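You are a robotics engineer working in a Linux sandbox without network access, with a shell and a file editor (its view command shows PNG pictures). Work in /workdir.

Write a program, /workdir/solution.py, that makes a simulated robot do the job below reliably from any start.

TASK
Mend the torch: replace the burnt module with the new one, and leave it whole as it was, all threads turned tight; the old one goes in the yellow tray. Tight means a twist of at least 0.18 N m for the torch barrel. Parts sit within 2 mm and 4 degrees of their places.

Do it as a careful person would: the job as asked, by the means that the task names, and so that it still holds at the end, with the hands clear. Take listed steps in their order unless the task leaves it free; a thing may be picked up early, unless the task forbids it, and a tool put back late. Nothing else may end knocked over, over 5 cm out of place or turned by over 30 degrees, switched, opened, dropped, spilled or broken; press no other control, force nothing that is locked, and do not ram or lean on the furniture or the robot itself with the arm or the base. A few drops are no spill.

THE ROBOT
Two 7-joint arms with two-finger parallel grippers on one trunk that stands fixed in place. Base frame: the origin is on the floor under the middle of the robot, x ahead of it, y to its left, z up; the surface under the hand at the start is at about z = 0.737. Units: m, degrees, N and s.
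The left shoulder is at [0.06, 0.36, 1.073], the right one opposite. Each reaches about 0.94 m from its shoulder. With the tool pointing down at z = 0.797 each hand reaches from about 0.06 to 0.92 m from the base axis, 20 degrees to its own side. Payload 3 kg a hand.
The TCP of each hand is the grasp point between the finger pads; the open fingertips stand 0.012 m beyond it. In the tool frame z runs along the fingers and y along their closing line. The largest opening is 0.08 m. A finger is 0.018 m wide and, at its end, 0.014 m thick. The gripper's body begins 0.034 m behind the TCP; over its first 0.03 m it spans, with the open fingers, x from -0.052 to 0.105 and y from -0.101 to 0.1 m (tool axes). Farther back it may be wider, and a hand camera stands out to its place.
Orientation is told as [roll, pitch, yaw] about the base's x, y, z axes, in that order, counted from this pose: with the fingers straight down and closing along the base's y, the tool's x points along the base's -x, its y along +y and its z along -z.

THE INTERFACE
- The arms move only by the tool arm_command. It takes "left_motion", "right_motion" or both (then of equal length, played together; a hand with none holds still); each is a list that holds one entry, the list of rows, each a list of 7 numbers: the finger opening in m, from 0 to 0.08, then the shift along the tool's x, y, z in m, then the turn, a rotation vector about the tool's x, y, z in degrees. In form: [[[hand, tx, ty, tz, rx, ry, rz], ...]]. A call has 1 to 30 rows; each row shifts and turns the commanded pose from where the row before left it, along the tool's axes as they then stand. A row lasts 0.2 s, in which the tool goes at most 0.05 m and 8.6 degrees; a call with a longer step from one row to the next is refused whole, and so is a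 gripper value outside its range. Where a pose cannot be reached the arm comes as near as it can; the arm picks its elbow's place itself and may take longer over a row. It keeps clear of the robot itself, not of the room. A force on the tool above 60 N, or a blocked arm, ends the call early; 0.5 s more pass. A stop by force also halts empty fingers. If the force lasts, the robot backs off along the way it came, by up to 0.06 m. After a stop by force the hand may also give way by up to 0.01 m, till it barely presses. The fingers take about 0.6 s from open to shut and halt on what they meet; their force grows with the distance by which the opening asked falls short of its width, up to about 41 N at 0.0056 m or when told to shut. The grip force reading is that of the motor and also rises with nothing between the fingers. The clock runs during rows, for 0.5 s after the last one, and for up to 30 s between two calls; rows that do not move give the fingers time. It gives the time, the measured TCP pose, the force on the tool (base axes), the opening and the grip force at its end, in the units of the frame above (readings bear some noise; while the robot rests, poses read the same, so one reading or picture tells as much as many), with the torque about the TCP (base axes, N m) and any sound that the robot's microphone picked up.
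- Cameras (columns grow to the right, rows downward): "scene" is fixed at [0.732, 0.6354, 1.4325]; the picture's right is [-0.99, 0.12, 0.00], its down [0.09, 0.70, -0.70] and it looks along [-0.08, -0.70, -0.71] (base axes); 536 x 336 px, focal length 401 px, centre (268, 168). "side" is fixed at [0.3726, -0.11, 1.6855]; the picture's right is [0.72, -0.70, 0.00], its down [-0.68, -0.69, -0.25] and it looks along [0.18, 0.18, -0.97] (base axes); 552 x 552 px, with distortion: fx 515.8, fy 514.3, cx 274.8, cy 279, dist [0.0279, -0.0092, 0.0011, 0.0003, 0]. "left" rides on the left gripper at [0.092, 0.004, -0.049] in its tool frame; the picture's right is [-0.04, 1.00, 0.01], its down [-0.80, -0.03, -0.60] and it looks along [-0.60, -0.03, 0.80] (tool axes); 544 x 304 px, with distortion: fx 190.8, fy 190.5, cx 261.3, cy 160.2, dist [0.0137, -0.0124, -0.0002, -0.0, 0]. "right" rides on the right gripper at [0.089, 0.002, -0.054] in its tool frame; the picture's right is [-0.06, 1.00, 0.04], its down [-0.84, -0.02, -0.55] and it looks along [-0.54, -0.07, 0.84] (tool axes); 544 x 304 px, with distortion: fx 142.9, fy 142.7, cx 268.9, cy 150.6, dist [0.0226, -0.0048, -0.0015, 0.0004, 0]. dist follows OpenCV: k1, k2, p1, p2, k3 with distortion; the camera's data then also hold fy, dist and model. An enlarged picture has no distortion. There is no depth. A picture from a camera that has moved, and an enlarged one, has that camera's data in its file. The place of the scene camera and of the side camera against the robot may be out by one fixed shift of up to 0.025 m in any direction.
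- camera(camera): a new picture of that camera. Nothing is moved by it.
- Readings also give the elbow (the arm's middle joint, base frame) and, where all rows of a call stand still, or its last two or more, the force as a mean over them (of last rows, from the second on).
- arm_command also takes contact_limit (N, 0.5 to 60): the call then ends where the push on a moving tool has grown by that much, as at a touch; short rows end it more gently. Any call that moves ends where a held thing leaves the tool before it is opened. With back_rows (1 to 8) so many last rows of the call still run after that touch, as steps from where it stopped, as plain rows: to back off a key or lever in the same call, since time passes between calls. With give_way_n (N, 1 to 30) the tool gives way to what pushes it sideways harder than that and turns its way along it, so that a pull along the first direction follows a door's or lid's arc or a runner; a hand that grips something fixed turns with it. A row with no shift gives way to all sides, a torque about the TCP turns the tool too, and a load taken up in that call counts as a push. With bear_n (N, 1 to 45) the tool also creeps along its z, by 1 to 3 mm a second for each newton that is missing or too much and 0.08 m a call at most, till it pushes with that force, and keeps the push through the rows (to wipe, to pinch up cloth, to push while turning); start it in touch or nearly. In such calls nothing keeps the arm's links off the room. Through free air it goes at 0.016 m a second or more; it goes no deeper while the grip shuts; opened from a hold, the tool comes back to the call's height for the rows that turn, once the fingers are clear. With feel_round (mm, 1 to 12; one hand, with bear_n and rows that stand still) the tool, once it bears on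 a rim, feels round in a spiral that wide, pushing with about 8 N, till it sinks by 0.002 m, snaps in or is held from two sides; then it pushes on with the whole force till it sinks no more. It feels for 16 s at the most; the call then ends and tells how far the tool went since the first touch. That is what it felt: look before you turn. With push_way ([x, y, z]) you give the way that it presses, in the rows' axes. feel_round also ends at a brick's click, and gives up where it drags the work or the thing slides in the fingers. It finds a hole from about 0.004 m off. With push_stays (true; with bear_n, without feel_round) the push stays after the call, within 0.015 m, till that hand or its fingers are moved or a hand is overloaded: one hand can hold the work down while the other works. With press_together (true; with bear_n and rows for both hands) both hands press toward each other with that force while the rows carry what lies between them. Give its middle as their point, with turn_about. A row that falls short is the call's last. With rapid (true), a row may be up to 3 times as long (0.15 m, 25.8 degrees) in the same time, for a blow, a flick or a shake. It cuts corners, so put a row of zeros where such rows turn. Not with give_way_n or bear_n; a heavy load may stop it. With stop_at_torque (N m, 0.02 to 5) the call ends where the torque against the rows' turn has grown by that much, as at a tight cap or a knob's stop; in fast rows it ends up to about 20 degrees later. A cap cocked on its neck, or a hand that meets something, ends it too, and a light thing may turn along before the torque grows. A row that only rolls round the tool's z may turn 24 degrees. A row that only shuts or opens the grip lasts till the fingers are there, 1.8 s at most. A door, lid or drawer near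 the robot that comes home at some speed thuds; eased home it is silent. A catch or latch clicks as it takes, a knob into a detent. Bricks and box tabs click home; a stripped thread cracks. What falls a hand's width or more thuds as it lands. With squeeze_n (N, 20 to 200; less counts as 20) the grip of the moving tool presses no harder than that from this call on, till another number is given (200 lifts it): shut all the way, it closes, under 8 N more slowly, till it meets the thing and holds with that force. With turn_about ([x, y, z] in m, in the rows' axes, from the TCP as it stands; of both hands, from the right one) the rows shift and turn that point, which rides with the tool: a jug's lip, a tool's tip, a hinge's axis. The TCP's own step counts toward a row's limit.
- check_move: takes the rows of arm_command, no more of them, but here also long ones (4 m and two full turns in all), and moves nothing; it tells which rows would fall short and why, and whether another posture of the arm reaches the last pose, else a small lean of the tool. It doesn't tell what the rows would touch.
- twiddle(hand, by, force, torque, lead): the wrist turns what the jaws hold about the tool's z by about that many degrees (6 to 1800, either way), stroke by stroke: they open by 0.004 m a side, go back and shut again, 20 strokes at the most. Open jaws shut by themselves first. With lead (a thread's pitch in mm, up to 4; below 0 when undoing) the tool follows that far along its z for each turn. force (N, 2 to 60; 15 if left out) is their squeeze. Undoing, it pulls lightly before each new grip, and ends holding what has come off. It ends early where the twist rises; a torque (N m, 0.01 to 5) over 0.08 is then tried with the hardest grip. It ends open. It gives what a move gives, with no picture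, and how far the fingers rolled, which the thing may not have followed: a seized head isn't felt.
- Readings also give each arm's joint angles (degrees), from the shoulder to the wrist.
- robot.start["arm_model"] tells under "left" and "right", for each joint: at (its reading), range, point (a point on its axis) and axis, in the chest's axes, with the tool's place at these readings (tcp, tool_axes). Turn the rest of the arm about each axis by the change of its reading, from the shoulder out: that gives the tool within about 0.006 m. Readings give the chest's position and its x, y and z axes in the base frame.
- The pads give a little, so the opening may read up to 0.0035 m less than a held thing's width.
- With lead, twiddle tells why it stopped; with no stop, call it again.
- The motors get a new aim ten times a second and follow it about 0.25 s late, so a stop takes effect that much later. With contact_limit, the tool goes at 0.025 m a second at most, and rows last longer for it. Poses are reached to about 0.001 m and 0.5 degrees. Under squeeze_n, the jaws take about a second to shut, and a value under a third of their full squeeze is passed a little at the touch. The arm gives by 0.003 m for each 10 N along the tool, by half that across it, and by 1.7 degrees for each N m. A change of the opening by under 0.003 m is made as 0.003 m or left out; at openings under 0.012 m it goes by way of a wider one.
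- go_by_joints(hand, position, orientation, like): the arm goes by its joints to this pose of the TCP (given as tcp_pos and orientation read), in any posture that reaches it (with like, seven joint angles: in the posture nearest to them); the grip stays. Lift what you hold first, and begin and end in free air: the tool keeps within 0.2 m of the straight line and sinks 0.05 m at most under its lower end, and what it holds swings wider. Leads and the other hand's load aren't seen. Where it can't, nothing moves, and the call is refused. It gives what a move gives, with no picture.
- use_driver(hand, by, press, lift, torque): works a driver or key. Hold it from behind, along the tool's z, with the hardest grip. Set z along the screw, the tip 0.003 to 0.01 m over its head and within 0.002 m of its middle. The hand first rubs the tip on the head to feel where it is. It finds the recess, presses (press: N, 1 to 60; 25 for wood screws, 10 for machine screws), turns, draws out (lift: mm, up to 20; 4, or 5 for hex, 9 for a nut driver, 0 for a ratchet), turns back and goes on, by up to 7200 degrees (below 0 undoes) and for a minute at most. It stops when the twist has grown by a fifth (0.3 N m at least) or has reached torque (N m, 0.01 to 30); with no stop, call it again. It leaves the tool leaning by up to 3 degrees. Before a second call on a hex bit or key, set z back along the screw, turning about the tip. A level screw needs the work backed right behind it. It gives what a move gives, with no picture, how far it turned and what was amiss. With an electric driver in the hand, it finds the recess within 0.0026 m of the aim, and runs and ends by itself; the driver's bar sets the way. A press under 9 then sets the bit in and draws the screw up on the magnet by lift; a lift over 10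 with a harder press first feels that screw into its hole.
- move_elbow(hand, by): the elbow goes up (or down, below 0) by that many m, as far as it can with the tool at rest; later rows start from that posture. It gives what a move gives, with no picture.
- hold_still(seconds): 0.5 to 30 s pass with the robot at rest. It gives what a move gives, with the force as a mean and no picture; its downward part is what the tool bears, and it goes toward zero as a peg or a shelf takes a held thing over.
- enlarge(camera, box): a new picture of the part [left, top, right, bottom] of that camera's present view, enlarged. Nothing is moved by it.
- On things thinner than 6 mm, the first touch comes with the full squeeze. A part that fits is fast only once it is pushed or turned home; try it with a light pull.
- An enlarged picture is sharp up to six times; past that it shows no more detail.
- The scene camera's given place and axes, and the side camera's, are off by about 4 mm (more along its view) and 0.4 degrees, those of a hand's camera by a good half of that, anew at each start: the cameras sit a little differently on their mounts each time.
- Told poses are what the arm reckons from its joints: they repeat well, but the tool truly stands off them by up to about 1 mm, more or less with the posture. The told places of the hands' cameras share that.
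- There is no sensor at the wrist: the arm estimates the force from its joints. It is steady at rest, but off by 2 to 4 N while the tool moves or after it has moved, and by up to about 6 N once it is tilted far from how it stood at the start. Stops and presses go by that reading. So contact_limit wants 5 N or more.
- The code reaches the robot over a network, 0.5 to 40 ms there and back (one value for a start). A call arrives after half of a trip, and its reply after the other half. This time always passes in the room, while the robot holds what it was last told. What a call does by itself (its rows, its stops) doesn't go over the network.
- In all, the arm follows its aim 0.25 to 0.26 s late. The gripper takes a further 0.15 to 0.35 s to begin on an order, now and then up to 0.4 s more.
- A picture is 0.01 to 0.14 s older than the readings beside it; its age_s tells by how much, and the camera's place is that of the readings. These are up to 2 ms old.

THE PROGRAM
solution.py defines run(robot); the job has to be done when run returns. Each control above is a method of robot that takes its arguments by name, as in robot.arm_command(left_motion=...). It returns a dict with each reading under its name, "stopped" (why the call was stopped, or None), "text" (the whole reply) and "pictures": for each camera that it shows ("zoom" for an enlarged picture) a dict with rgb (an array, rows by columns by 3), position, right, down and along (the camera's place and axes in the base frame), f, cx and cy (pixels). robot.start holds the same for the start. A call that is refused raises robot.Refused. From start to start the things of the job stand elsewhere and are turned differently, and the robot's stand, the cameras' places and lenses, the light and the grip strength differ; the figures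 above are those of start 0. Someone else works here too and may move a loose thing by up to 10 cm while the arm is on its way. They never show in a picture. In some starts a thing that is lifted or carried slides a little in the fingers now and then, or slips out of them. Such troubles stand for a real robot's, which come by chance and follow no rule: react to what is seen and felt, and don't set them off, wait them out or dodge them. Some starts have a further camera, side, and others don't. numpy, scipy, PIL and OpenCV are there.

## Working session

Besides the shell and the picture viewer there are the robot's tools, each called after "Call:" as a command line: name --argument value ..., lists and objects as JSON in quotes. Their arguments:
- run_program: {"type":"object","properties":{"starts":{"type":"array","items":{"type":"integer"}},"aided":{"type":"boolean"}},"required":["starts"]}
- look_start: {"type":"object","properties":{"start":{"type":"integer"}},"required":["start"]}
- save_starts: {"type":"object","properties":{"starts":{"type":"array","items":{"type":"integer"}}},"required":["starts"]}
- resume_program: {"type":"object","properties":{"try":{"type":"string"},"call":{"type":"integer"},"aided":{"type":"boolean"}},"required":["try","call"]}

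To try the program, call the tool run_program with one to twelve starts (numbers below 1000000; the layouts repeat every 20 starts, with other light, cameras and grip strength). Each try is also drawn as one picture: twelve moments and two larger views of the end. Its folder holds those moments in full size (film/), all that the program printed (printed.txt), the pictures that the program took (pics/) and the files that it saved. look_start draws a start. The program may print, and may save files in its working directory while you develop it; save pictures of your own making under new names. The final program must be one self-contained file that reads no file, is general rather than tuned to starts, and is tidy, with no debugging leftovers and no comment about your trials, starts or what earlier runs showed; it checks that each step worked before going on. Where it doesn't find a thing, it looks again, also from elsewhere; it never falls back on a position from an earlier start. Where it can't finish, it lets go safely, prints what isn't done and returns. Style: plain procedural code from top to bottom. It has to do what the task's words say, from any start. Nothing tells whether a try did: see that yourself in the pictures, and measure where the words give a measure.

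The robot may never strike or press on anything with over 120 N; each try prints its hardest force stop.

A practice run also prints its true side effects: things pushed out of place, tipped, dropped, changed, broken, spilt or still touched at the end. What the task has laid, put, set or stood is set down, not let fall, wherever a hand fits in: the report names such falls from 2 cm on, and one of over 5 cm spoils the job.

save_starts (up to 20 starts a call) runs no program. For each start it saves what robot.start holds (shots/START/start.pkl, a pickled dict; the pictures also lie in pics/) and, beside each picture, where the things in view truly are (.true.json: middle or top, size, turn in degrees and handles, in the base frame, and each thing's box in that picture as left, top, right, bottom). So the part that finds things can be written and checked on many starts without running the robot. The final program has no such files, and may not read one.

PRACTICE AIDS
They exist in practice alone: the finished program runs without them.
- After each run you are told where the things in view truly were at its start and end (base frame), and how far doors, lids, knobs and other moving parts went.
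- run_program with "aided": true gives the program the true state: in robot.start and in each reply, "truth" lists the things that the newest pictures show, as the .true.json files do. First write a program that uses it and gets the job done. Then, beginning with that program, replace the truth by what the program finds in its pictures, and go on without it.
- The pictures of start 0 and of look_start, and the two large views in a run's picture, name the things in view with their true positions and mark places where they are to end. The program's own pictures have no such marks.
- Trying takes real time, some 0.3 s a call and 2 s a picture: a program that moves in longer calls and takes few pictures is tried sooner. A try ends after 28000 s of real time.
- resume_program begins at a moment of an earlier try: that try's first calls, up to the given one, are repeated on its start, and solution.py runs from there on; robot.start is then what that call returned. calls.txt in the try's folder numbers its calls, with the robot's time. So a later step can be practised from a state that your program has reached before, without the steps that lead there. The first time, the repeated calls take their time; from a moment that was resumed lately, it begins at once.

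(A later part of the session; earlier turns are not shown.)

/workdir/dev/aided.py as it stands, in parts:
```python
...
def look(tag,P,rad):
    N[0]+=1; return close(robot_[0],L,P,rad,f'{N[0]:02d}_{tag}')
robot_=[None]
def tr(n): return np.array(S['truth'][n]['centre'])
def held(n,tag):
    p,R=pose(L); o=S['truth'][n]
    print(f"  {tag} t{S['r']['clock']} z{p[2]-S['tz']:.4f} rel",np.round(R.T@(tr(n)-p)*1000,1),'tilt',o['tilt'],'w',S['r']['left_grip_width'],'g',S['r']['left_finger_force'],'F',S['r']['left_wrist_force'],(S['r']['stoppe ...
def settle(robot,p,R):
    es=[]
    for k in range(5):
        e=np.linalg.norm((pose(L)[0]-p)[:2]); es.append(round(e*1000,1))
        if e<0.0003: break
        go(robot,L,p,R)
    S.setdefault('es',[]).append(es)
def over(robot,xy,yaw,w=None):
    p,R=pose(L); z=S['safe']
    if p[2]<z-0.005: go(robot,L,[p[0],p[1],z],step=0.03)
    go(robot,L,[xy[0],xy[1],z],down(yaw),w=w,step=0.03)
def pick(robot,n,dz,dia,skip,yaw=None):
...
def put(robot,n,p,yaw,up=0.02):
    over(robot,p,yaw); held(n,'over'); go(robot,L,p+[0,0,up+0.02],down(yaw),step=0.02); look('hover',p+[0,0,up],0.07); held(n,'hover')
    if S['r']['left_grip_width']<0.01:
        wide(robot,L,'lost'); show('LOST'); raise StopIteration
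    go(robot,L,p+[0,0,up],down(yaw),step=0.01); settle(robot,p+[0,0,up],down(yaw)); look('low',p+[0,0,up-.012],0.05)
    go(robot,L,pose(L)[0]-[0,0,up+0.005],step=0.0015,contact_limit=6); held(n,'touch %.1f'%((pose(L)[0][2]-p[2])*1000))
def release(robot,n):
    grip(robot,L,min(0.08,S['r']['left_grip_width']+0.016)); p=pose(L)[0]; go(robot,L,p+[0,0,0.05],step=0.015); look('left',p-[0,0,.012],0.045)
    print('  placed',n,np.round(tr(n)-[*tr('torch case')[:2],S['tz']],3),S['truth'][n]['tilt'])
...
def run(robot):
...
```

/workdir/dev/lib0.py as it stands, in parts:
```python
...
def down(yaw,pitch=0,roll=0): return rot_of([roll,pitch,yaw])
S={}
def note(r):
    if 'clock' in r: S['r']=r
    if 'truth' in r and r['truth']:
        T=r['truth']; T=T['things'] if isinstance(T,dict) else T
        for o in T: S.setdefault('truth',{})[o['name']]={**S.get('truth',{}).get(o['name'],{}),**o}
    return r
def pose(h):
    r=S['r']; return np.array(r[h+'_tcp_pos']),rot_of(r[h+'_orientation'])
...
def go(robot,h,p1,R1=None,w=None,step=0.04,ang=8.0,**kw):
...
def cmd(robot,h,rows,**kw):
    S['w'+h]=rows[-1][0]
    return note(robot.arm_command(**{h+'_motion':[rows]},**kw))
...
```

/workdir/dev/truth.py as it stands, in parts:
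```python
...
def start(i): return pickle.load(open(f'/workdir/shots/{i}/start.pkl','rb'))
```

```bash
cd /workdir && cat dev/data.py dev/t5.py dev/t6.py dev/t7.py dev/t8.py dev/v.py; ls runs/012_start20 | head -100; nproc; free -g
```

```text
import sys,glob,pickle,numpy as np,cv2
sys.path.insert(0,'/workdir/dev')
from mont import montage
np.set_printoptions(precision=2,suppress=True,linewidth=170)
def load(f): return pickle.load(open(f,'rb'))
RUNS=[f'/workdir/runs/012_start{i}' for i in (20,21,22,24,27,28,29,30,31,33)]
NAME={'barrel':'torch barrel','optics':'torch reflector','reflector':'torch reflector','lens':'torch lens','new module':'new module','burnt module':'burnt module'}
def tc(v,kind): return np.array(v['truth'][NAME[kind]]['centre'])
def draw(V,v,kind,c,axis,zoom=1,crop=None,im=None):
    im=cv2.resize(np.ascontiguousarray(v['rgb'][:,:,::-1]),None,fx=zoom,fy=zoom,interpolation=cv2.INTER_CUBIC) if im is None else im
    o,w,s=V.outline(kind,axis,V.frame(v)[0]-c,V.W['scale'],2.0)[:3]
    for p,k in zip((V.project(v,c+o)+.5)*zoom-.5,s): cv2.circle(im,(int(p[0]*16),int(p[1]*16)),14,(0,0,255) if k=='edge' else (255,255,0),-1,cv2.LINE_AA,4)
    if crop:
        u=(V.project(v,c)*zoom); im=cv2.getRectSubPix(im,crop,(float(u[0]),float(u[1])))
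    return im
def hough(V,items,R,H):
    acc=np.zeros((len(H),len(R))); n=0*acc; a=np.linspace(0,2*np.pi,72,endpoint=False)
    for v,c,axis,s,err in items:
        V.W['mount_error']=err; g=cv2.GaussianBlur(np.sqrt(v['rgb'].astype(np.float32)+20)*24,(0,0),.7); gx=cv2.Sobel(g,-1,1,0)/8; gy=cv2.Sobel(g,-1,0,1)/8
        e1=V.unit(np.cross(axis,[.36,.48,.8])); e2=np.cross(axis,e1); rad=np.cos(a)[:,None]*e1+np.sin(a)[:,None]*e2
        P=c+(R[None,:,None,None]*rad+H[:,None,None,None]*axis)*s/1000; uv=V.project(v,P); t=V.unit(V.project(v,P+1e-4*np.cross(axis,rad))-uv)
        m=uv.reshape(len(H),-1,2).astype(np.float32); X=cv2.remap(gx,m,None,1).reshape(*uv.shape[:3],3); Y=cv2.remap(gy,m,None,1).reshape(*uv.shape[:3],3)
        e=np.maximum(0,np.linalg.norm(X*t[...,1:]-Y*t[...,:1],axis=-1)-6*np.linalg.norm(X*t[...,:1]+Y*t[...,1:],axis=-1)); acc+=(e/(e+15)).mean(-1)
    return acc/len(items)
def showh(acc,R,H,z=5):
    im=cv2.applyColorMap(np.uint8(255*(acc/acc.max())**.8)[::-1],cv2.COLORMAP_TURBO); im=cv2.resize(im,None,fx=z,fy=z,interpolation=cv2.INTER_CUBIC)
    from scipy import ndimage
    pk=np.argwhere((acc==ndimage.maximum_filter(acc,5))&(acc>0.25*acc.max()))
    print(sorted([(round(float(R[j]),2),round(float(H[i]),2),round(float(acc[i,j]),2)) for i,j in pk],key=lambda t:-t[2])[:16])
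    return im
from data import *
import vis as V,time
cal=load('cal.pkl'); rng=np.random.default_rng(0); bad=[]
SETS={'barrel':['c?','04_*','05_*','06_*','3?_see_barrel'],'optics':['07_*','08_*','09_*','10_*','11_*','12_*','26_see*','27_*','28_*','29_*','30_*','31_left'],'new module':['20_*','21_*','22_*','23_*','24_*','25_left'],'burnt module':['13_*','14_*','15_*','16_*','17_*','18_*']}
out={}
for K,pats in SETS.items():
    if len(sys.argv)>1 and K[0:2] not in sys.argv[1]: continue
    for p in pats:
        E=[];t=time.time()
        for d in RUNS:
            for fn in sorted(glob.glob(f'{d}/{p}.pkl')):
                if d.endswith('24') and p[:2].isdigit() and 28<=int(p[:2])<=31 or '29/32_see' in fn: continue
                v=load(fn); V.W.update(scale=cal[d][0],mount_error=cal[d][1]); c=tc(v,K)
                f=V.measure(K,v,V.lattice(c+rng.uniform(-1,1,3)*[.005,.005,.001],[.012,.012,0],.0015),[V.UP],[.01,.01,.001,.02])
                E.append([*(f['centre']-c)*1000,*f['axis'][:2]*57,f['support']]); out[fn]=(d,K,f['centre'],f['axis'],f['support'])
                if f['support']<.5 and K!='burnt module': bad.append((fn[-22:],draw(V,v,K,f['centre'],f['axis'])))
        E=np.array(E); print(K,p,'max',abs(E[:,:5]).max(0),'sup',np.percentile(E[:,5],[0,20,50]),round((time.time()-t)/len(E),2))
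pickle.dump(out,open('fits.pkl','wb'))
if bad: montage([b[1] for b in bad[:12]],3,'m.png',1,[b[0] for b in bad])
print(len(bad))
from data import *
import vis as V
cal0=load('cal.pkl'); cal={}
for d in RUNS+[f'/workdir/runs/008_start{i}' for i in (0,1,2,4,7,8,9,12,14,15,17,19)]:
    vs=[load(f) for f in sorted(glob.glob(f'{d}/c?.pkl'))+sorted(glob.glob(f'{d}/sb?.pkl'))]; c=tc(vs[0],'barrel'); w=load(d+('/01_before.pkl' if '012' in d else '/g1.pkl'))['width']
    V.W.update(scale=1,mount_error=np.zeros(6)); S=[];sup=[]
    for v in vs:
        f=V.measure('barrel',v,V.lattice(c,[.012,.012,.012],.002),[V.UP],[.03,.03,.03,.02],.002); sup.append(f['support'])
        if f['support']>.55: S.append(V.sighting(v,f))
    X,r=V.calibrate(S); a=f"{(X-c)*1000} {V.W['scale']*56-w*1000:.1f} {r:.2f}"
    X,r=V.calibrate(S,w+.0004); print(d[-2:],np.array(sup),a,'|',(X-c)*1000,f"{V.W['scale']*56-w*1000:.1f}",(V.W['mount_error']-cal0[d][1])*[1e3,1e3,1e3,57,57,57] if d in cal0 else '')
    cal[d]=(V.W['scale'],V.W['mount_error'])
pickle.dump(cal,open('cal2.pkl','wb'))
from data import *
import vis as V,time
cal=load('cal2.pkl')
def rep(kind,P,c):
    d=[np.linalg.norm(p[0]-c) for p in P]; good=[p[2] for p,x in zip(P,d) if x<.012]; bad=[p[2] for p,x in zip(P,d) if x>.03]
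    return f"{kind[:3]} {d[0]*1000:.0f}mm {max(good+[0]):.2f}/{max(bad+[0]):.2f}"
for d in RUNS:
    V.W.update(scale=1,mount_error=np.zeros(6)); vs=[load(f'{d}/z{k}.pkl') for k in range(4)]; T=load(d+'/c0.pkl'); t=time.time()
    o=[rep('barrel',V.sweep('barrel',vs,V.lattice(np.array([.55,.05,.813]),[.25,.35,.021],.005),[V.UP],.005,40),tc(T,'barrel')),f'{time.time()-t:.1f}s']
    V.W.update(scale=cal[d][0],mount_error=cal[d][1]); tz=T['truth']['new module']['foot_top_z'][0]; t=time.time()
    o+=[rep('new',V.sweep('new module',vs,V.lattice(np.array([.5,.05,tz+.014]),[.28,.4,0],.0025),[V.UP],.0025,20),tc(T,'new module')),f'{time.time()-t:.1f}s']
    if glob.glob(d+'/m0.pkl'):
        vs=[load(f'{d}/m{k}.pkl') for k in range(3)]
        for K,st in(('barrel',.004),('optics',.003),('lens',.003),('burnt module',.003)):
            c=tc(vs[-1],K); o.append(rep(K,V.sweep(K,vs,V.lattice(np.array([.5,.05,c[2]]),[.28,.4,0],st),[V.UP],st,20),c))
    print(d[-2:],*o,sep=' | ')
from data import *
import vis as V,maps as M,time
cal=load('cal2.pkl'); ims=[]
for d in [RUNS[int(i)] for i in sys.argv[1]]:
    vs=[load(f'{d}/z{k}.pkl') for k in range(4)]; T=load(d+'/c0.pkl')
    V.W.update(scale=cal[d][0],mount_error=cal[d][1],table=T['truth']['new module']['foot_top_z'][0],torch=tc(T,'barrel'))
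    for v in vs[:2]:
        m=M.bare_table(v); im=v['rgb'][:,:,::-1].copy(); im[m>0]=im[m>0]*.6+[100,0,0]; ims.append(im)
    t=time.time(); H=M.carve(vs); print(time.time()-t)
    im=cv2.resize(cv2.applyColorMap(np.uint8(np.clip(H/.2,0,1)**.6*255),cv2.COLORMAP_TURBO),None,fx=2.4,fy=2.4,interpolation=0)
    for n,o in T['truth'].items():
        if n in('tumbler','tea jar','tin','plastic cup','flask','new module','torch barrel') or 'tin' in n or 'flask' in n:
            p=(np.array(o['centre'][:2])-M.CORNER)/.005*2.4; cv2.circle(im,(int(p[1]),int(p[0])),int(o['size'][0]/.01*2.4),(255,255,255),1); cv2.putText(im,n[:7],(int(p[1])-20,int(p[0])-18),0,.4,(255,255,255))
    ims.append(im[20:20+310])
montage(ims,3,'m.png')
import sys,pickle,cv2,numpy as np
sys.path.insert(0,'/workdir/dev')
from mont import montage
def load(f): return pickle.load(open(f,'rb'))
def bgr(c): return np.ascontiguousarray(c['rgb'][:,:,::-1])
if __name__=='__main__':
    fs=sys.argv[3:]
    montage([bgr(load(f)) for f in fs],int(sys.argv[1]),'/workdir/dev/m.png',float(sys.argv[2]),[f.split('start')[-1][:-4] for f in fs])
01_before.pkl
02_after.pkl
03_lift.pkl
04_hover.pkl
05_low.pkl
06_left.pkl
07_see_reflector.pkl
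08_grip.pkl
09_lift.pkl
10_hover.pkl
11_low.pkl
12_left.pkl
13_see_burnt.pkl
14_grip.pkl
15_lift.pkl
16_hover.pkl
17_low.pkl
18_left.pkl
19_seat.pkl
19_wide.pkl
20_see_new.pkl
21_grip.pkl
22_lift.pkl
23_hover.pkl
24_low.pkl
25_left.pkl
25_wide.pkl
26_see_reflector.pkl
27_grip.pkl
28_lift.pkl
29_hover.pkl
30_low.pkl
31_left.pkl
31_wide.pkl
32_see_barrel.pkl
33_grip.pkl
34_lift.pkl
35_hover.pkl
36_low.pkl
37_tw.pkl
38_left.pkl
c0.pkl
c1.pkl
c2.pkl
c3.pkl
calls.txt
film
film.png
log.txt
m0.pkl
m1.pkl
m2.pkl
pics
printed.txt
s0.pkl
s1.pkl
s2.pkl
s3.pkl
solution.py
tray.pkl
x.pkl
z0.pkl
z1.pkl
z2.pkl
z3.pkl
2
               total        used        free      shared  buff/cache   available
Mem:               3           0           3           0           0           3
Swap:              0           0           0
```

```bash
cd /workdir && cat runs/012_start20/log.txt | cut -c1-260; head -c 1500 runs/012_start20/calls.txt; cat dev/p_tip.py dev/p_tip2.py dev/p_tip3.py
```

```text
undo [-0.2 -0.3  0.3] [-0.4, 0.2, 50.6] [1.0, -3.4, 3.1] -0.2 -139.0 0 0.002
undo [-0.2 -0.6  0.7] [-0.1, -0.3, 50.7] [-0.6, -1.0, 1.1] -0.14 12.0 0 0.002
undo [ 0.3 -0.3  0.1] [0.0, -0.1, 50.6] [-0.7, -1.1, 2.3] -0.2 162.0 0 0.003
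undo [ 0.2 -0.4  0.7] [0.1, 0.1, 50.7] [-3.8, -1.3, 3.1] -0.13 -48.0 0 0.004
undo [ 0.2 -0.3  0.9] [-0.2, -0.1, 50.6] [-0.5, 0.4, 3.1] -0.15 102.0 0 0.005
undo [ 0.  -0.6  0.2] [0.0, 0.3, 50.8] [-0.2, -1.7, 1.8] -0.14 -107.0 0 0.006
undo [-0.1 -0.5  1. ] [0.0, 0.1, 50.4] [-1.6, -2.2, -0.1] -0.12 43.0 0 0.006
undo [ 0.4  0.3 -0.4] [-0.2, 0.4, 50.4] [-0.4, -0.4, -0.4] -0.05 -167.0 1 0.006
undo [0.3 0.  0.3] [-0.2, 0.3, 50.8] [-0.2, -0.8, -0.5] -0.09 -17.0 1 0.006
  off t114.1 z0.1023 rel [-0.2 -0.  17.3] tilt 0 w 0.0575 g 23.8 F [-1.5, -0.3, -0.3]  []
  stack [array([0., 0.]), array([1., 1.]), array([1., 1.])]
  lift t117.1 z0.1739 rel [-0.3  0.6 16.9] tilt 0 w 0.0577 g 24.8 F [-0.5, 0.4, -0.9]  []
  over t119.2 z0.1724 rel [-0.1  1.1 17.4] tilt 0 w 0.0577 g 24.8 F [-0.9, 0.5, -0.3]  []
  hover t120.7 z0.0775 rel [-0.4  0.4 16.5] tilt 0 w 0.0577 g 24.6 F [-1.8, -0.5, 0.7]  []
  touch -0.4 t124.3 z0.0485 rel [ 0.3  0.2 17.5] tilt 0 w 0.0577 g 24.9 F [-0.5, -0.6, 0.7] stopped in row 9 (left hand): the force on the tool changed by as much []
  placed torch barrel [-0.13   0.     0.031] 0
  grip torch reflector t137.8 z0.0817 rel [-0.4  0.4  1.7] tilt 0 w 0.0426 g 23.7 F [-1.3, -0.8, 1.1]  []
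  lift t139.5 z0.1119 rel [-0.5  0.9  0.9] tilt 0 w 0.0426 g 23.7 F [-1.0, -0.5, -0.1]  []
  over t143.4 z0.1728 rel [-0.8 -0.1  1.8] tilt 0 w 0.0426 g 23.3 F [-1.3, 0.2, 0.0]  []
  hover t145.4 z0.0444 rel [0.1 0.2 1.4] tilt 0 w 0.0426 g 23.9 F [-1.3, 0.1, -0.2]  []
  touch -1.0 t148.9 z0.0155 rel [-0.4  0.7  1.5] tilt 0 w 0.0426 g 24.3 F [-0.4, 0.4, 0.2] stopped in row 9 (left hand): the force on the tool changed by as much []
  placed torch reflector [-0.11  -0.119  0.014] 0
  grip burnt module t160.7 z0.0712 rel [-0.3  0.4 10.2] tilt 1 w 0.0288 g 22.8 F [-0.6, -1.5, 0.6]  []
  lift t162.2 z0.1013 rel [-0.4  0.8 10.3] tilt 1 w 0.0288 g 22.9 F [0.0, 0.5, -2.4]  []
  over t166.5 z0.1725 rel [-0.4  0.6 10.5] tilt 0 w 0.0288 g 22.1 F [-0.5, 0.0, -0.4]  []
  hover t168.4 z0.0569 rel [-1.1  0.2  9.9] tilt 0 w 0.0288 g 23.0 F [-1.3, -0.2, 0.2]  []
  touch 0.6 t171.9 z0.0291 rel [-1.1  0.6 10.1] tilt 1 w 0.0288 g 22.3 F [-1.3, 1.0, 0.9] stopped in row 9 (left hand): the force on the tool changed by as much []
  placed burnt module [ 0.011 -0.183  0.019] 0
  grip new module t197.7 z0.0239 rel [ 0.4 -0.3  9.9] tilt 0 w 0.0291 g 20.0 F [-0.6, -0.2, -0.3]  []
  lift t199.5 z0.0536 rel [0.7 0.9 9.6] tilt 0 w 0.0291 g 20.4 F [-0.3, -0.2, -1.2]  []
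  over t203.3 z0.1729 rel [0.8 0.9 9.9] tilt 0 w 0.0291 g 20.4 F [-2.0, 0.1, -0.1]  []
  hover t204.6 z0.1025 rel [1.  0.1 9.5] tilt 0 w 0.0291 g 20.5 F [-1.6, 1.5, 1.1]  []
  touch -1.0 t212.1 z0.0700 rel [1.2 0.6 9. ] tilt 0 w 0.0291 g 20.5 F [0.3, 0.6, -0.1] stopped in row 11 (left hand): the force on the tool changed by as muc []
  placed new module [0.    0.001 0.061] 0
  grip torch reflector t226.1 z0.0148 rel [0.5 0.5 0.8] tilt 0 w 0.0426 g 21.9 F [-0.4, 0.6, -0.3]  []
  lift t227.8 z0.0466 rel [0.6 0.5 0.6] tilt 0 w 0.0426 g 22.2 F [-1.0, -0.9, -0.5]  []
  over t231.7 z0.1732 rel [0.6 0.2 1.2] tilt 1 w 0.0426 g 21.8 F [-1.4, -0.4, -0.2]  []
  hover t232.8 z0.1137 rel [0.9 0.3 0.7] tilt 0 w 0.0426 g 22.1 F [-1.6, 0.5, 0.1]  []
  touch -0.9 t237.2 z0.0811 rel [0.6 0.7 1.1] tilt 0 w 0.0426 g 22.4 F [-1.0, -0.5, 0.4] stopped in row 11 (left hand): the force on the tool changed by as muc []
  placed torch reflector [0.    0.001 0.08 ] 0
  grip torch barrel t250.3 z0.0459 rel [ 0.   0.4 14.9] tilt 0 w 0.0575 g 24.4 F [-0.7, -0.8, 0.0]  []
  lift t252.0 z0.0768 rel [-0.1  0.4 14.8] tilt 0 w 0.0575 g 24.8 F [-1.5, -0.3, -0.1]  []
  over t255.1 z0.1727 rel [ 0.4  0.3 14.7] tilt 1 w 0.0575 g 24.3 F [-0.7, 0.1, -1.4]  []
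  hover t255.8 z0.1746 rel [ 0.4  0.3 14.6] tilt 1 w 0.0575 g 24.8 F [-0.3, 0.3, -1.4]  []
  touch 5.8 t269.8 z0.0968 rel [ 0.2  0.1 14.8] tilt 1 w 0.0577 g 24.6 F [-1.2, 0.8, 1.3] stopped in row 11 (left hand): the force on the tool changed by as muc []
do -8.0 0 -0.001 1079.0 8 the twist at the wrist rose to the torque asked for rise 0.0016 [0.11, -0.24, -0.13]
  placed torch barrel [0.    0.    0.076] 0
END {'new module': ([0.627, 0.129, 0.798], -44.0, 0, [0.783, 0.812]), 'reflector': ([0.627, 0.129, 0.817], -90.0, 0, [0.803, 0.832]), 'lens': ([0.626, 0.129, 0.835], -89.0, 0, [0.825, 0.844]), 'barrel': ([0.627, 0.13, 0.813], -8.0, 0, [0.781, 0.844]), 'case': 
[[np.float64(0.4), np.float64(0.1)], [np.float64(0.8), np.float64(0.7), np.float64(0.5), np.float64(0.5), np.float64(0.4)], [np.float64(0.1)], [np.float64(0.7), np.float64(0.7), np.float64(0.8), np.float64(1.0), np.float64(0.9)], [np.float64(0.2)], [np.float64
1 1.2 s arm_command
2 3.9 s arm_command
3 4.8 s arm_command
4 6.9 s arm_command
5 6.9 s enlarge
6 6.9 s camera
7 9.6 s arm_command
8 9.6 s enlarge
9 9.6 s camera
10 12.0 s arm_command
11 12.0 s enlarge
12 12.0 s camera
13 13.7 s arm_command
14 13.7 s enlarge
15 13.7 s camera
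16 15.8 s arm_command
17 17.1 s arm_command
18 17.2 s enlarge
19 19.7 s arm_command
20 19.7 s enlarge
21 22.4 s arm_command
22 22.4 s enlarge
23 24.9 s arm_command
24 24.9 s enlarge
25 27.8 s arm_command
26 29.1 s arm_command
27 29.8 s arm_command
28 31.9 s arm_command
29 33.0 s arm_command
30 34.9 s arm_command
31 35.6 s arm_command
32 37.1 s arm_command
33 39.6 s arm_command
34 41.2 s arm_command
35 43.1 s arm_command
36 43.8 s arm_command
37 45.7 s arm_command
38 48.2 s arm_command
39 49.3 s arm_command
40 51.2 s arm_command
41 51.9 s arm_command
42 53.6 s arm_command
43 56.3 s arm_command
44 57.4 s arm_command
45 59.3 s arm_command
46 60.0 s arm_command
47 61.7 s arm_command
48 64.3 s arm_command
49 65.8 s arm_command
50 67.8 s arm_command
51 68.5 s arm_command
52 70.0 s arm_command
53 72.5 s arm_command
54 73.4 s arm_command
55 75.3 s arm_command
56 76.0 s arm_command
57 77.7 s arm_command
58 80.3 s arm_command
59 81.4 s arm_command
60 83.3 s arm_command
61 84.2 s arm_command
62 85.9 s arm_command
63 88.4 s arm_command
64 89.9 s arm_command
65 91.8 s arm_command
66 92.6 s arm_command
67 94.3 s arm_command
68 96.8 s arm_command
69 97.9 s arm_command
70 99.8 s arm_command
71 100.5 s arm_command
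72 102.def can(robot,p1,R1):
    p,R=pose(L); rv=np.degrees(Rot.from_matrix(R.T@R1).as_rotvec())
    return 'every row' in robot.check_move(left_motion=[[[0.05,*map(float,R.T@(np.array(p1)-p)),*map(float,rv)]]])['text']
def tell(n): o=S['truth'][n]; print('   ',n,np.round(tr(n)-[0,0,S['tz']],3),'tilt',o['tilt'],'yaw',o['yaw'],'foot',round(o['foot_top_z'][0]-S['tz'],3))
def tip(robot,n,dia,yaw,k,at=None):
    tz=S['tz']; p=tr(n); p[2]=max(p[2],tz+0.018); w=min(0.08,dia+0.02)
    go(robot,L,p+[0,0,0.09],down(yaw,-20),w=w); go(robot,L,p+[0,0,.01],step=0.015); go(robot,L,p,down(yaw,-20),step=0.003,contact_limit=6); print('in',(S['r']['stopped'] or '')[:20])
    grip(robot,L,0,squeeze_n=25); go(robot,L,p+[0,0,0.03],step=0.01)
    if at is not None: p[:2]=at
    go(robot,L,p+[0,0,0.03],down(yaw,50)); go(robot,L,p-[0,0,.02],step=0.002,contact_limit=6); held(n,'touch'); print(S['r']['left_orientation'],S['r']['left_moment']); tell(n)
    grip(robot,L,w); go(robot,L,pose(L)[0]+[0,0,0.07],step=0.015); go(robot,L,p+[0,0,0.08],down(yaw)); look(f'{n.split()[-1]}{k}',tr(n),0.06); tell(n)
    go(robot,L,p+[0,0,0.12],down(yaw+50,15)); look(f'{n.split()[-1]}{k}b',tr(n),0.06); tell(n)
def run(robot):
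    note(robot.start); robot_[0]=robot; S['wleft']=0.05
    if 'left' not in robot.start.get('pictures',{}):
        r=note(robot.hold_still(seconds=0.5)); robot.start.update(r); robot.start['pictures']=note(robot.camera(camera=L))['pictures']
    T=S['truth']; S['b']=tr('torch case'); tz=S['tz']=T['new module']['foot_top_z'][0]
    for xy in [(0.3,0.2),(0.3,-0.1),(0.45,0.2),(0.45,0),(0.45,-0.15),(0.6,0.2),(0.6,0)]:
        print(xy,[y for y in (-150,-120,-90,-60,-30,0,30,60,90) if can(robot,[*xy,tz+0.02],down(y,50))])
    for k in range(4):
        tip(robot,'torch barrel',0.058,-90,k,(0.48,0.12))
        if k<2: search(robot,f'b{k}_')
def can(robot,p1,R1):
    p,R=pose(L); rv=np.degrees(Rot.from_matrix(R.T@R1).as_rotvec())
    return 'every row' in robot.check_move(left_motion=[[[0.05,*map(float,R.T@(np.array(p1)-p)),*map(float,rv)]]])['text']
def tell(n): o=S['truth'][n]; print('   ',n,np.round(tr(n)-[0,0,S['tz']],3),'tilt',o['tilt'],'yaw',o['yaw'],'foot',round(o['foot_top_z'][0]-S['tz'],3))
def tip(robot,n,dia,yaw,k,at=None):
    tz=S['tz']; p=tr(n); p[2]=max(p[2],tz+0.017); w=min(0.08,dia+0.02)
    go(robot,L,p+[0,0,0.09],down(yaw,-20),w=w); go(robot,L,p+[0,0,.01],step=0.015); go(robot,L,p,down(yaw,-20),step=0.003,contact_limit=6); print('in',(S['r']['stopped'] or '')[:20])
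    grip(robot,L,0,squeeze_n=25); go(robot,L,p+[0,0,0.03],step=0.01)
    if at is not None: p[:2]=at
    go(robot,L,p+[0,0,0.03],down(yaw,50)); go(robot,L,p-[0,0,.02],step=0.002,contact_limit=6); held(n,'touch'); print(S['r']['left_orientation'],S['r']['left_moment']); tell(n)
    grip(robot,L,w); go(robot,L,pose(L)[0]+[0,0,0.07],step=0.015); go(robot,L,p+[0,0,0.08],down(yaw)); look(f'{n.split()[-1]}{k}',tr(n),0.06); tell(n)
    go(robot,L,p+[0,0,0.12],down(yaw+50,15)); look(f'{n.split()[-1]}{k}b',tr(n),0.06); tell(n)
def run(robot):
    note(robot.start); robot_[0]=robot; S['wleft']=0.05
    if 'left' not in robot.start.get('pictures',{}):
        r=note(robot.hold_still(seconds=0.5)); robot.start.update(r); robot.start['pictures']=note(robot.camera(camera=L))['pictures']
    T=S['truth']; S['b']=tr('torch case'); tz=S['tz']=T['new module']['foot_top_z'][0]
    for k in range(4):
        tip(robot,'new module',0.03,-90,k,(0.49,-0.12))
        if k<2: search(robot,f'n{k}_')
    for k in range(4):
        tip(robot,'torch reflector',0.043,-90,k,(0.50,0.0)); tell('torch lens')
        if k<2: search(robot,f'r{k}_')
    p=tr('torch lens')
    for k,y in enumerate((-90,0)): go(robot,L,p+[0,0,0.08],down(y)); look(f'lens{k}',p,0.05)
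def can(robot,p1,R1):
    p,R=pose(L); rv=np.degrees(Rot.from_matrix(R.T@R1).as_rotvec())
    return 'every row' in robot.check_move(left_motion=[[[0.05,*map(float,R.T@(np.array(p1)-p)),*map(float,rv)]]])['text']
def tell(n): o=S['truth'][n]; print('   ',n,np.round(tr(n)-[0,0,S['tz']],3),'tilt',o['tilt'],'yaw',o['yaw'],'foot',round(o['foot_top_z'][0]-S['tz'],3))
def tip(robot,n,dia,yaw,k,at=None):
    tz=S['tz']; p=tr(n); p[2]=max(p[2],tz+0.017); w=min(0.08,dia+0.02)
    go(robot,L,p+[0,0,0.09],down(yaw,-20),w=w); go(robot,L,p+[0,0,.01],step=0.015); go(robot,L,p,down(yaw,-20),step=0.003,contact_limit=6); print('in',(S['r']['stopped'] or '')[:20])
    grip(robot,L,0,squeeze_n=25); go(robot,L,p+[0,0,0.03],step=0.01)
    if at is not None: p[:2]=at
    go(robot,L,p+[0,0,0.03],down(yaw,50)); go(robot,L,p-[0,0,.02],step=0.002,contact_limit=6); held(n,'touch'); tell(n)
    grip(robot,L,w); go(robot,L,pose(L)[0]+[0,0,0.07],step=0.015); go(robot,L,p+[0,0,0.08],down(yaw)); look(f'{n.split()[-1]}{k}',tr(n),0.06); tell(n)
    go(robot,L,p+[0,0,0.12],down(yaw+50,15)); look(f'{n.split()[-1]}{k}b',tr(n),0.06); tell(n)
def job(robot):
    note(robot.start); robot_[0]=robot; S['wleft']=0.05
    if 'left' not in robot.start.get('pictures',{}):
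        r=note(robot.hold_still(seconds=0.5)); robot.start.update(r); robot.start['pictures']=note(robot.camera(camera=L))['pictures']
    T=S['truth']; S['b']=tr('torch case'); tz=S['tz']=T['new module']['foot_top_z'][0]
    for k in range(2): tip(robot,'new module',0.03,-90,k,(0.51,-0.17))
    n='new module'
    for k in range(4): note(robot.hold_still(seconds=2)); look('sunk',tr(n),0.05); tell(n)
    p=tr(n); p[2]=tz+0.0135; go(robot,L,p+[0,0,0.04],down(-90),w=0.06); look('sunk',tr(n),0.05); p[:2]=tr(n)[:2]; go(robot,L,p,down(-90),step=0.01)
    grip(robot,L,0,squeeze_n=25); look('sunkgrip',p,0.05); held(n,'grip'); go(robot,L,p+[0,0,0.04],step=0.005); look('sunklift',p+[0,0,.03],0.05); held(n,'lift')
    go(robot,L,p+[0,0,0.04],down(-90,58)); go(robot,L,p-[0,0,.01],step=0.002,contact_limit=6); held(n,'touch'); tell(n)
    grip(robot,L,0.05); go(robot,L,pose(L)[0]+[0,0,0.12],step=0.015); go(robot,L,p+[0,0,0.13],down(-90)); look('x',p,0.06); tell(n)
    S['safe']=tz+0.13
    for n,dz,to in(('torch lens',0.006,(0.61,0.24)),('torch reflector',0.002,(0.48,-0.04))):
        pick(robot,n,dz,0.043,[],-20); put(robot,n,np.array([*((0.47,-0.12) if 'lens' in n else to),tz+0.014]),-20,0.012); release(robot,n); tell(n)
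    for k in range(4):
        tip(robot,'torch reflector',0.043,0,k,(0.49,-0.02))
        if k<2: search(robot,f'r{k}_')
```

View /workdir/start0/pics/000_scene.png

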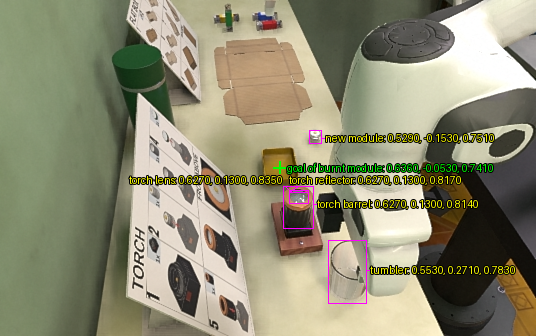

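```bash
cd /workdir && d=runs/012_start20; python3 dev/v.py 4 0.85 $d/z0.pkl $d/z1.pkl $d/z2.pkl $d/z3.pkl $d/c0.pkl $d/01_before.pkl $d/03_lift.pkl $d/07_see_reflector.pkl $d/09_lift.pkl $d/13_see_burnt.pkl $d/15_lift.pkl $d/18_left.pkl $d/19_seat.pkl $d/23_hover.pkl $d/25_left.pkl $d/30_low.pkl $d/31_left.pkl $d/36_low.pkl $d/38_left.pkl $d/m0.pkl; cat dev/mont.py dev/truth.py
```

```text
import cv2, numpy as np, sys
def montage(files, cols, out, scale=1.0, labels=None):
    ims=[cv2.imread(f) if isinstance(f,str) else f for f in files]
    h=max(i.shape[0] for i in ims if i is not None); w=max(i.shape[1] for i in ims if i is not None)
    rows=(len(ims)+cols-1)//cols
    M=np.zeros((rows*h,cols*w,3),np.uint8)
    for k,i in enumerate(ims):
        if i is None: continue
        r,c=divmod(k,cols); M[r*h:r*h+i.shape[0],c*w:c*w+i.shape[1]]=i
        if labels: cv2.putText(M,str(labels[k]),(c*w+4,r*h+18),0,0.6,(0,255,255),2)
    if scale!=1: M=cv2.resize(M,None,fx=scale,fy=scale,interpolation=cv2.INTER_AREA if scale<1 else cv2.INTER_CUBIC)
    cv2.imwrite(out,M)
if __name__=='__main__':
    montage(sys.argv[4:],int(sys.argv[2]),sys.argv[1],float(sys.argv[3]),[f.split('/')[-1][:-4] for f in sys.argv[4:]])
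import pickle,json,glob
def truth(i):
    seen={}
    for f in sorted(glob.glob(f'/workdir/shots/{i}/pics/*.true.json')):
        for o in json.load(open(f))['things']:
            seen.setdefault(o['name'],{}).update(o)
    return seen
def start(i): return pickle.load(open(f'/workdir/shots/{i}/start.pkl','rb'))
```

View /workdir/dev/m.png

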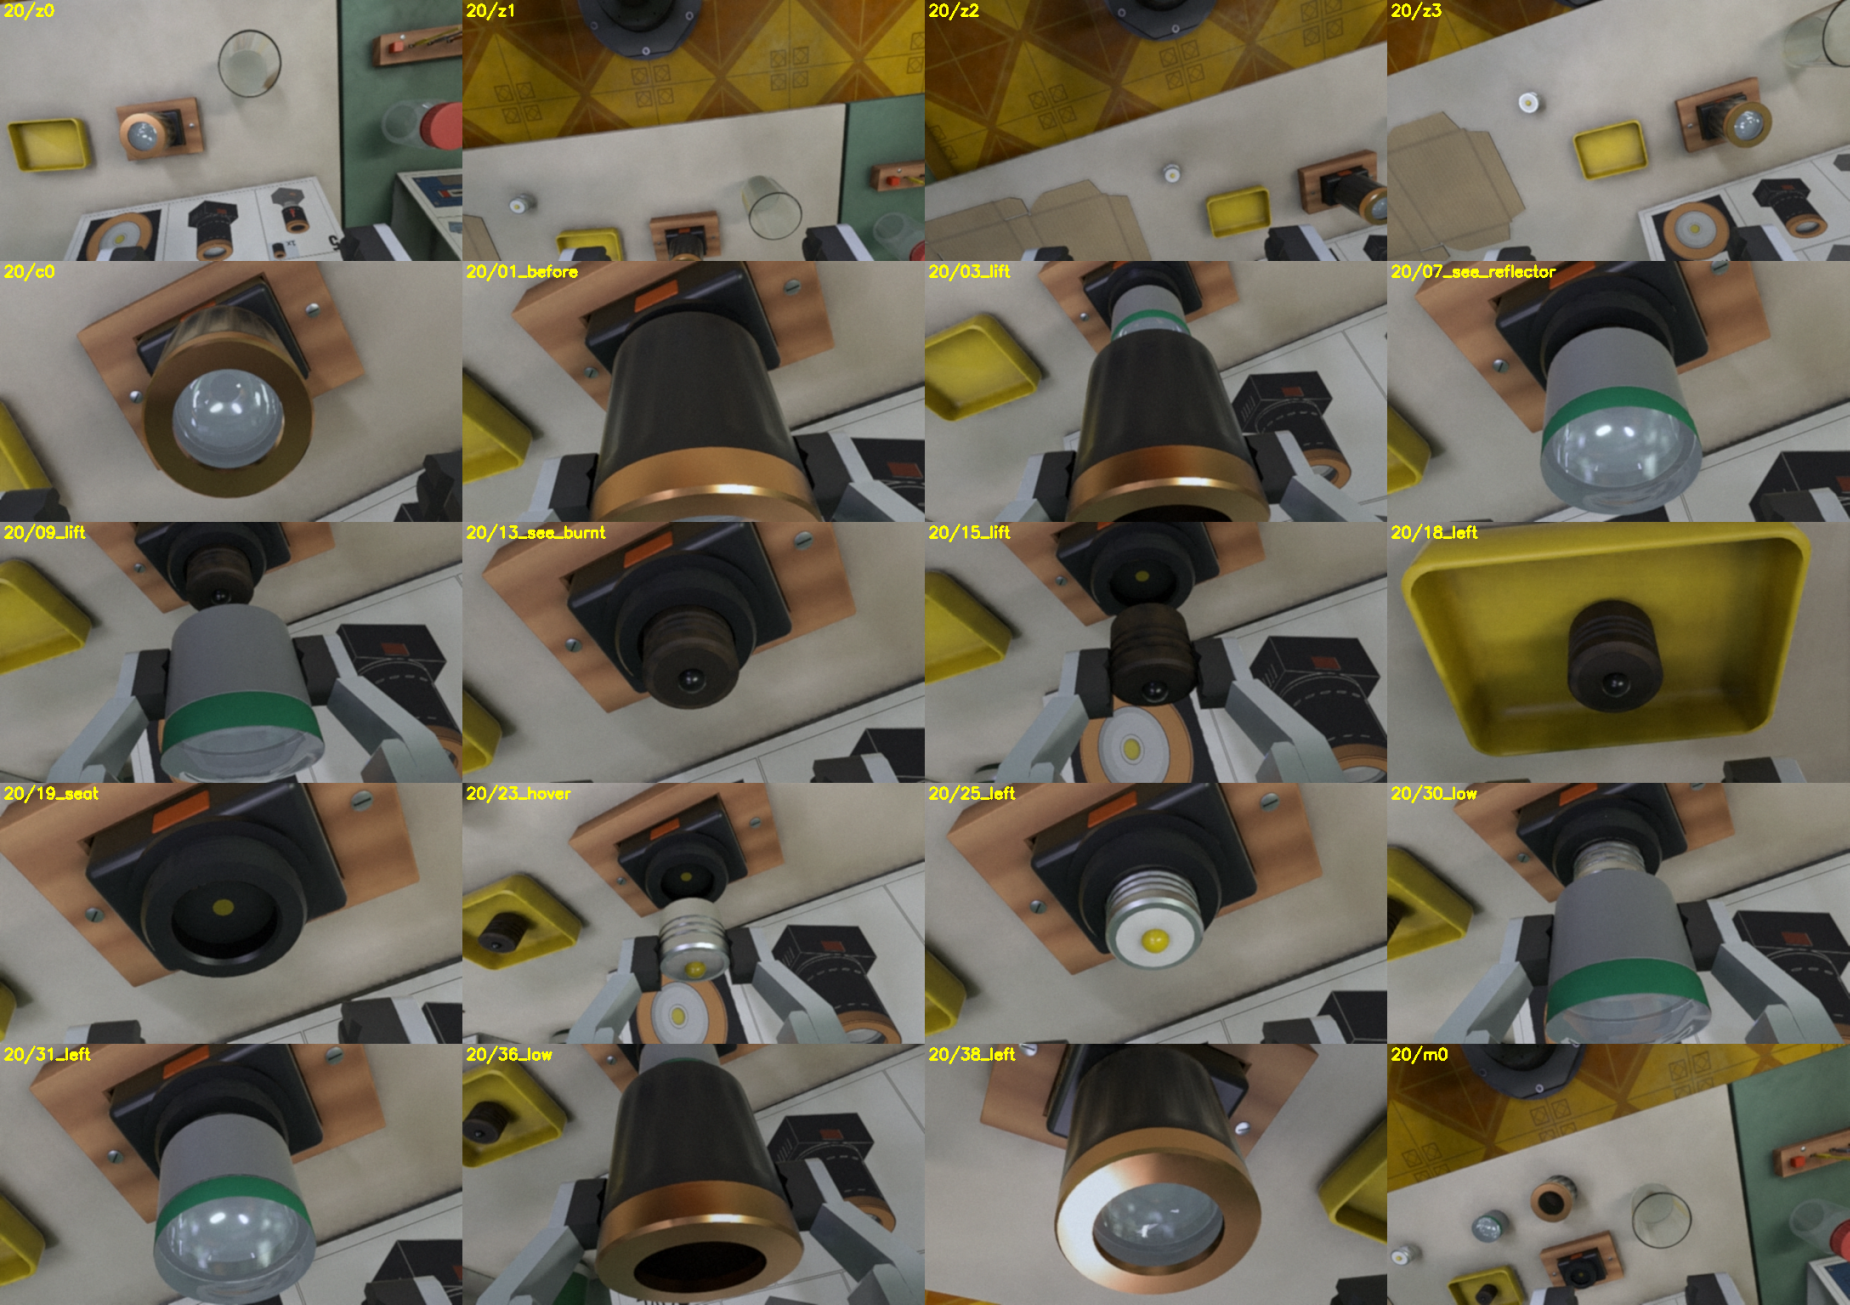

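```bash
cd /workdir
cat > dev/p_feel.py <<'EOF'
def txt(r): return ' | '.join(l for l in r['text'].split('\n') if not l.startswith(('left_','right_','chest','clock')))[:330]
def job(robot):
    note(robot.start); robot_[0]=robot; S['wleft']=0.05
    if 'left' not in robot.start.get('pictures',{}):
        r=note(robot.hold_still(seconds=0.5)); robot.start.update(r); robot.start['pictures']=note(robot.camera(camera=L))['pictures']
    T=S['truth']; S['b']=tr('torch case'); tz=S['tz']=T['new module']['foot_top_z'][0]; S['safe']=tz+0.15; s=1.035; Y=-20
    for n,dz,dia,h,sk in(('new module',0.009,0.029,0.061,['new module']),('torch reflector',0.002,0.042,0.080,['torch lens','torch reflector'])):
        pick(robot,n,dz,dia*s,sk,Y); g=np.array([*S['b'][:2],tz+h+dz]); over(robot,g,Y)
        for off in((2,0),(-3,0),(0,3),(3,-2),(-1.5,-1.5)):
            p=g+[off[0]/1000,off[1]/1000,0.013]; go(robot,L,p,down(Y),step=0.01); settle(robot,p,down(Y))
            go(robot,L,pose(L)[0]-[0,0,.018],step=0.0015,contact_limit=6); a=np.round((pose(L)[0]-g)*1000,1); t=S['r']['clock']
            r=cmd(robot,L,[[0]*7]*3,bear_n=8,feel_round=4); look('felt',g,0.05)
            print(n,off,a,'->',np.round((pose(L)[0]-g)*1000,1),round(r['clock']-t,1),'part',np.round((tr(n)-[*tr('torch case')[:2],tz+h])*1000),T[n]['tilt'],txt(r)); held(n,'felt')
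            if off[0]!=-1.5: go(robot,L,pose(L)[0]+[0,0,.02],step=0.004)
        release(robot,n)
    n='torch barrel'; S['safe']=tz+0.175; pick(robot,n,0.0305*s-0.016,0.056*s,[n],Y)
    g=np.array([*S['b'][:2],tz+0.107-0.016]); put(robot,n,g,Y,0.063)
    for tq in(0.2,0.2,0.35,0.35,0.5,0.7,1.0,1.5,2.5):
        r=note(robot.twiddle(hand=L,by=1500 if tq<0.3 else 200,force=25,lead=2,torque=tq)); look('tw',g,0.05); print('do',tq,T[n]['yaw'],T['torch case']['yaw'],T[n]['tilt'],round(T[n]['foot_top_z'][1]-tz,3),r['left_moment'],r['left_grip_width'],r['left_orientation'],txt(r))
    release(robot,n)
EOF
python3 - <<'EOF'
a=open('/workdir/dev/aided.py').read()
i=a.index('def job('); j=a.index('def run(')
open('/workdir/solution.py','w').write(open('/workdir/dev/lib0.py').read()+a[:i]+open('/workdir/dev/p_feel.py').read()+a[j:])
EOF
```

```text
(no output)
```

Call:
resume_program --try "012_start20" --call 152 --aided true

```text
start 20: the program ran to its end; ended at 643 s after 165 calls; force stops 0; side effects: none; picture: runs/018_start20/film.png
truly, at the start (base frame, m): new module middle [0.529, -0.153, 0.751], turned -42.0 degrees; torch reflector middle [0.627, 0.13, 0.817], turned -88.0 degrees; torch lens middle [0.627, 0.13, 0.835], turned -88.0 degrees; torch barrel middle [0.627, 0.13, 0.814], turned 71.0 degrees; yellow tray top [0.636, -0.053, 0.741], turned -92.0 degrees; tumbler middle [0.553, 0.271, 0.783], turned 91.0 degrees; torch case middle [0.627, 0.13, 0.767], turned -88.0 degrees; wire middle [0.536, 0.52, 0.829], turned to 0.0 degrees (shut 0.0, open 80.0); wire middle [0.537, 0.52, 0.805], turned to -0.0 degrees (shut 0.0, open 80.0); flat brown box lid flap middle [0.63, -0.257, 0.738], turned to 0.0 degrees (shut 90.0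, open 0.0); leaflet middle [0.844, 0.179, 0.869], turned -86.0 degrees; red lock peg middle [0.539, 0.492, 0.758], turned -88.0 degrees; wire middle [0.535, 0.548, 0.829], turned to 0.0 degrees (shut 0.0, open 80.0); flat brown box lid middle [0.634, -0.351, 0.738], turned to 0.0 degrees (shut 90.0, open 0.0); wire middle [0.536, 0.548, 0.805], turned to -0.0 degrees (shut 0.0, open 80.0); thick yellow wire middle [0.538, 0.52, 0.767], turned -88.0 degrees
truly, at the end (base frame, m): new module middle [0.626, 0.129, 0.798], turned 4.0 degrees; torch reflector middle [0.626, 0.129, 0.817], turned -33.0 degrees; torch lens middle [0.626, 0.129, 0.835], turned -33.0 degrees; torch barrel middle [0.627, 0.13, 0.813], turned 32.0 degrees; burnt module middle [0.638, -0.053, 0.756], turned -71.0 degrees; yellow tray top [0.636, -0.053, 0.741], turned -92.0 degrees; torch case middle [0.627, 0.13, 0.767], turned -89.0 degrees; tumbler middle [0.553, 0.271, 0.783], turned 91.0 degrees; leaflet middle [0.844, 0.179, 0.869], turned -86.0 degrees; yellow tray middle [0.636, -0.053, 0.749], turned -92.0 degrees; red lock peg middle [0.539, 0.492, 0.758], turned -88.0 degrees; wire middle [0.536, 0.52, 0.829], turned to 0.0 degrees (shut 0.0, open 80.0); wire middle [0.537, 0.52, 0.805], turned to -0.0 degrees (shut 0.0, open 80.0); flat brown box lid flap middle [0.63, -0.257, 0.738], turned to 0.0 degrees (shut 90.0, open 0.0); flat brown box left side middle [0.522, -0.556, 0.738], turned to 0.0 degrees (shut 90.0, open 0.0); tea jar middle [0.652, 0.528, 0.788], turned -178.0 degrees
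truly, parts that move: wire turns from 0 (shut) to 80 (open) degrees: 0 at the start, 0 to 0 on the way, 0 at the end; wire turns from 0 (shut) to 80 (open) degrees: -0 at the start, -0 to -0 on the way, -0 at the end; flat brown box lid flap turns from 90 (shut) to 0 (open) degrees: 0 at the start, 0 to 0 on the way, 0 at the end; wire turns from 0 (shut) to 80 (open) degrees: 0 at the start, 0 to 0 on the way, 0 at the end; flat brown box lid turns from 90 (shut) to 0 (open) degrees: 0 at the start, 0 to 0 on the way, 0 at the end; wire turns from 0 (shut) to 80 (open) degrees: -0 at the start, -0 to -0 on the way, -0 at the end; flat brown box left side turns from 90 (shut) to 0 (open) degrees: 0 at the start, 0 to 0 on the way, 0 at the end; flat brown box left back ear turns from 90 (shut) to 0 (open) degrees: 0 at the start, 0 to 0 on the way, 0 at the end
```

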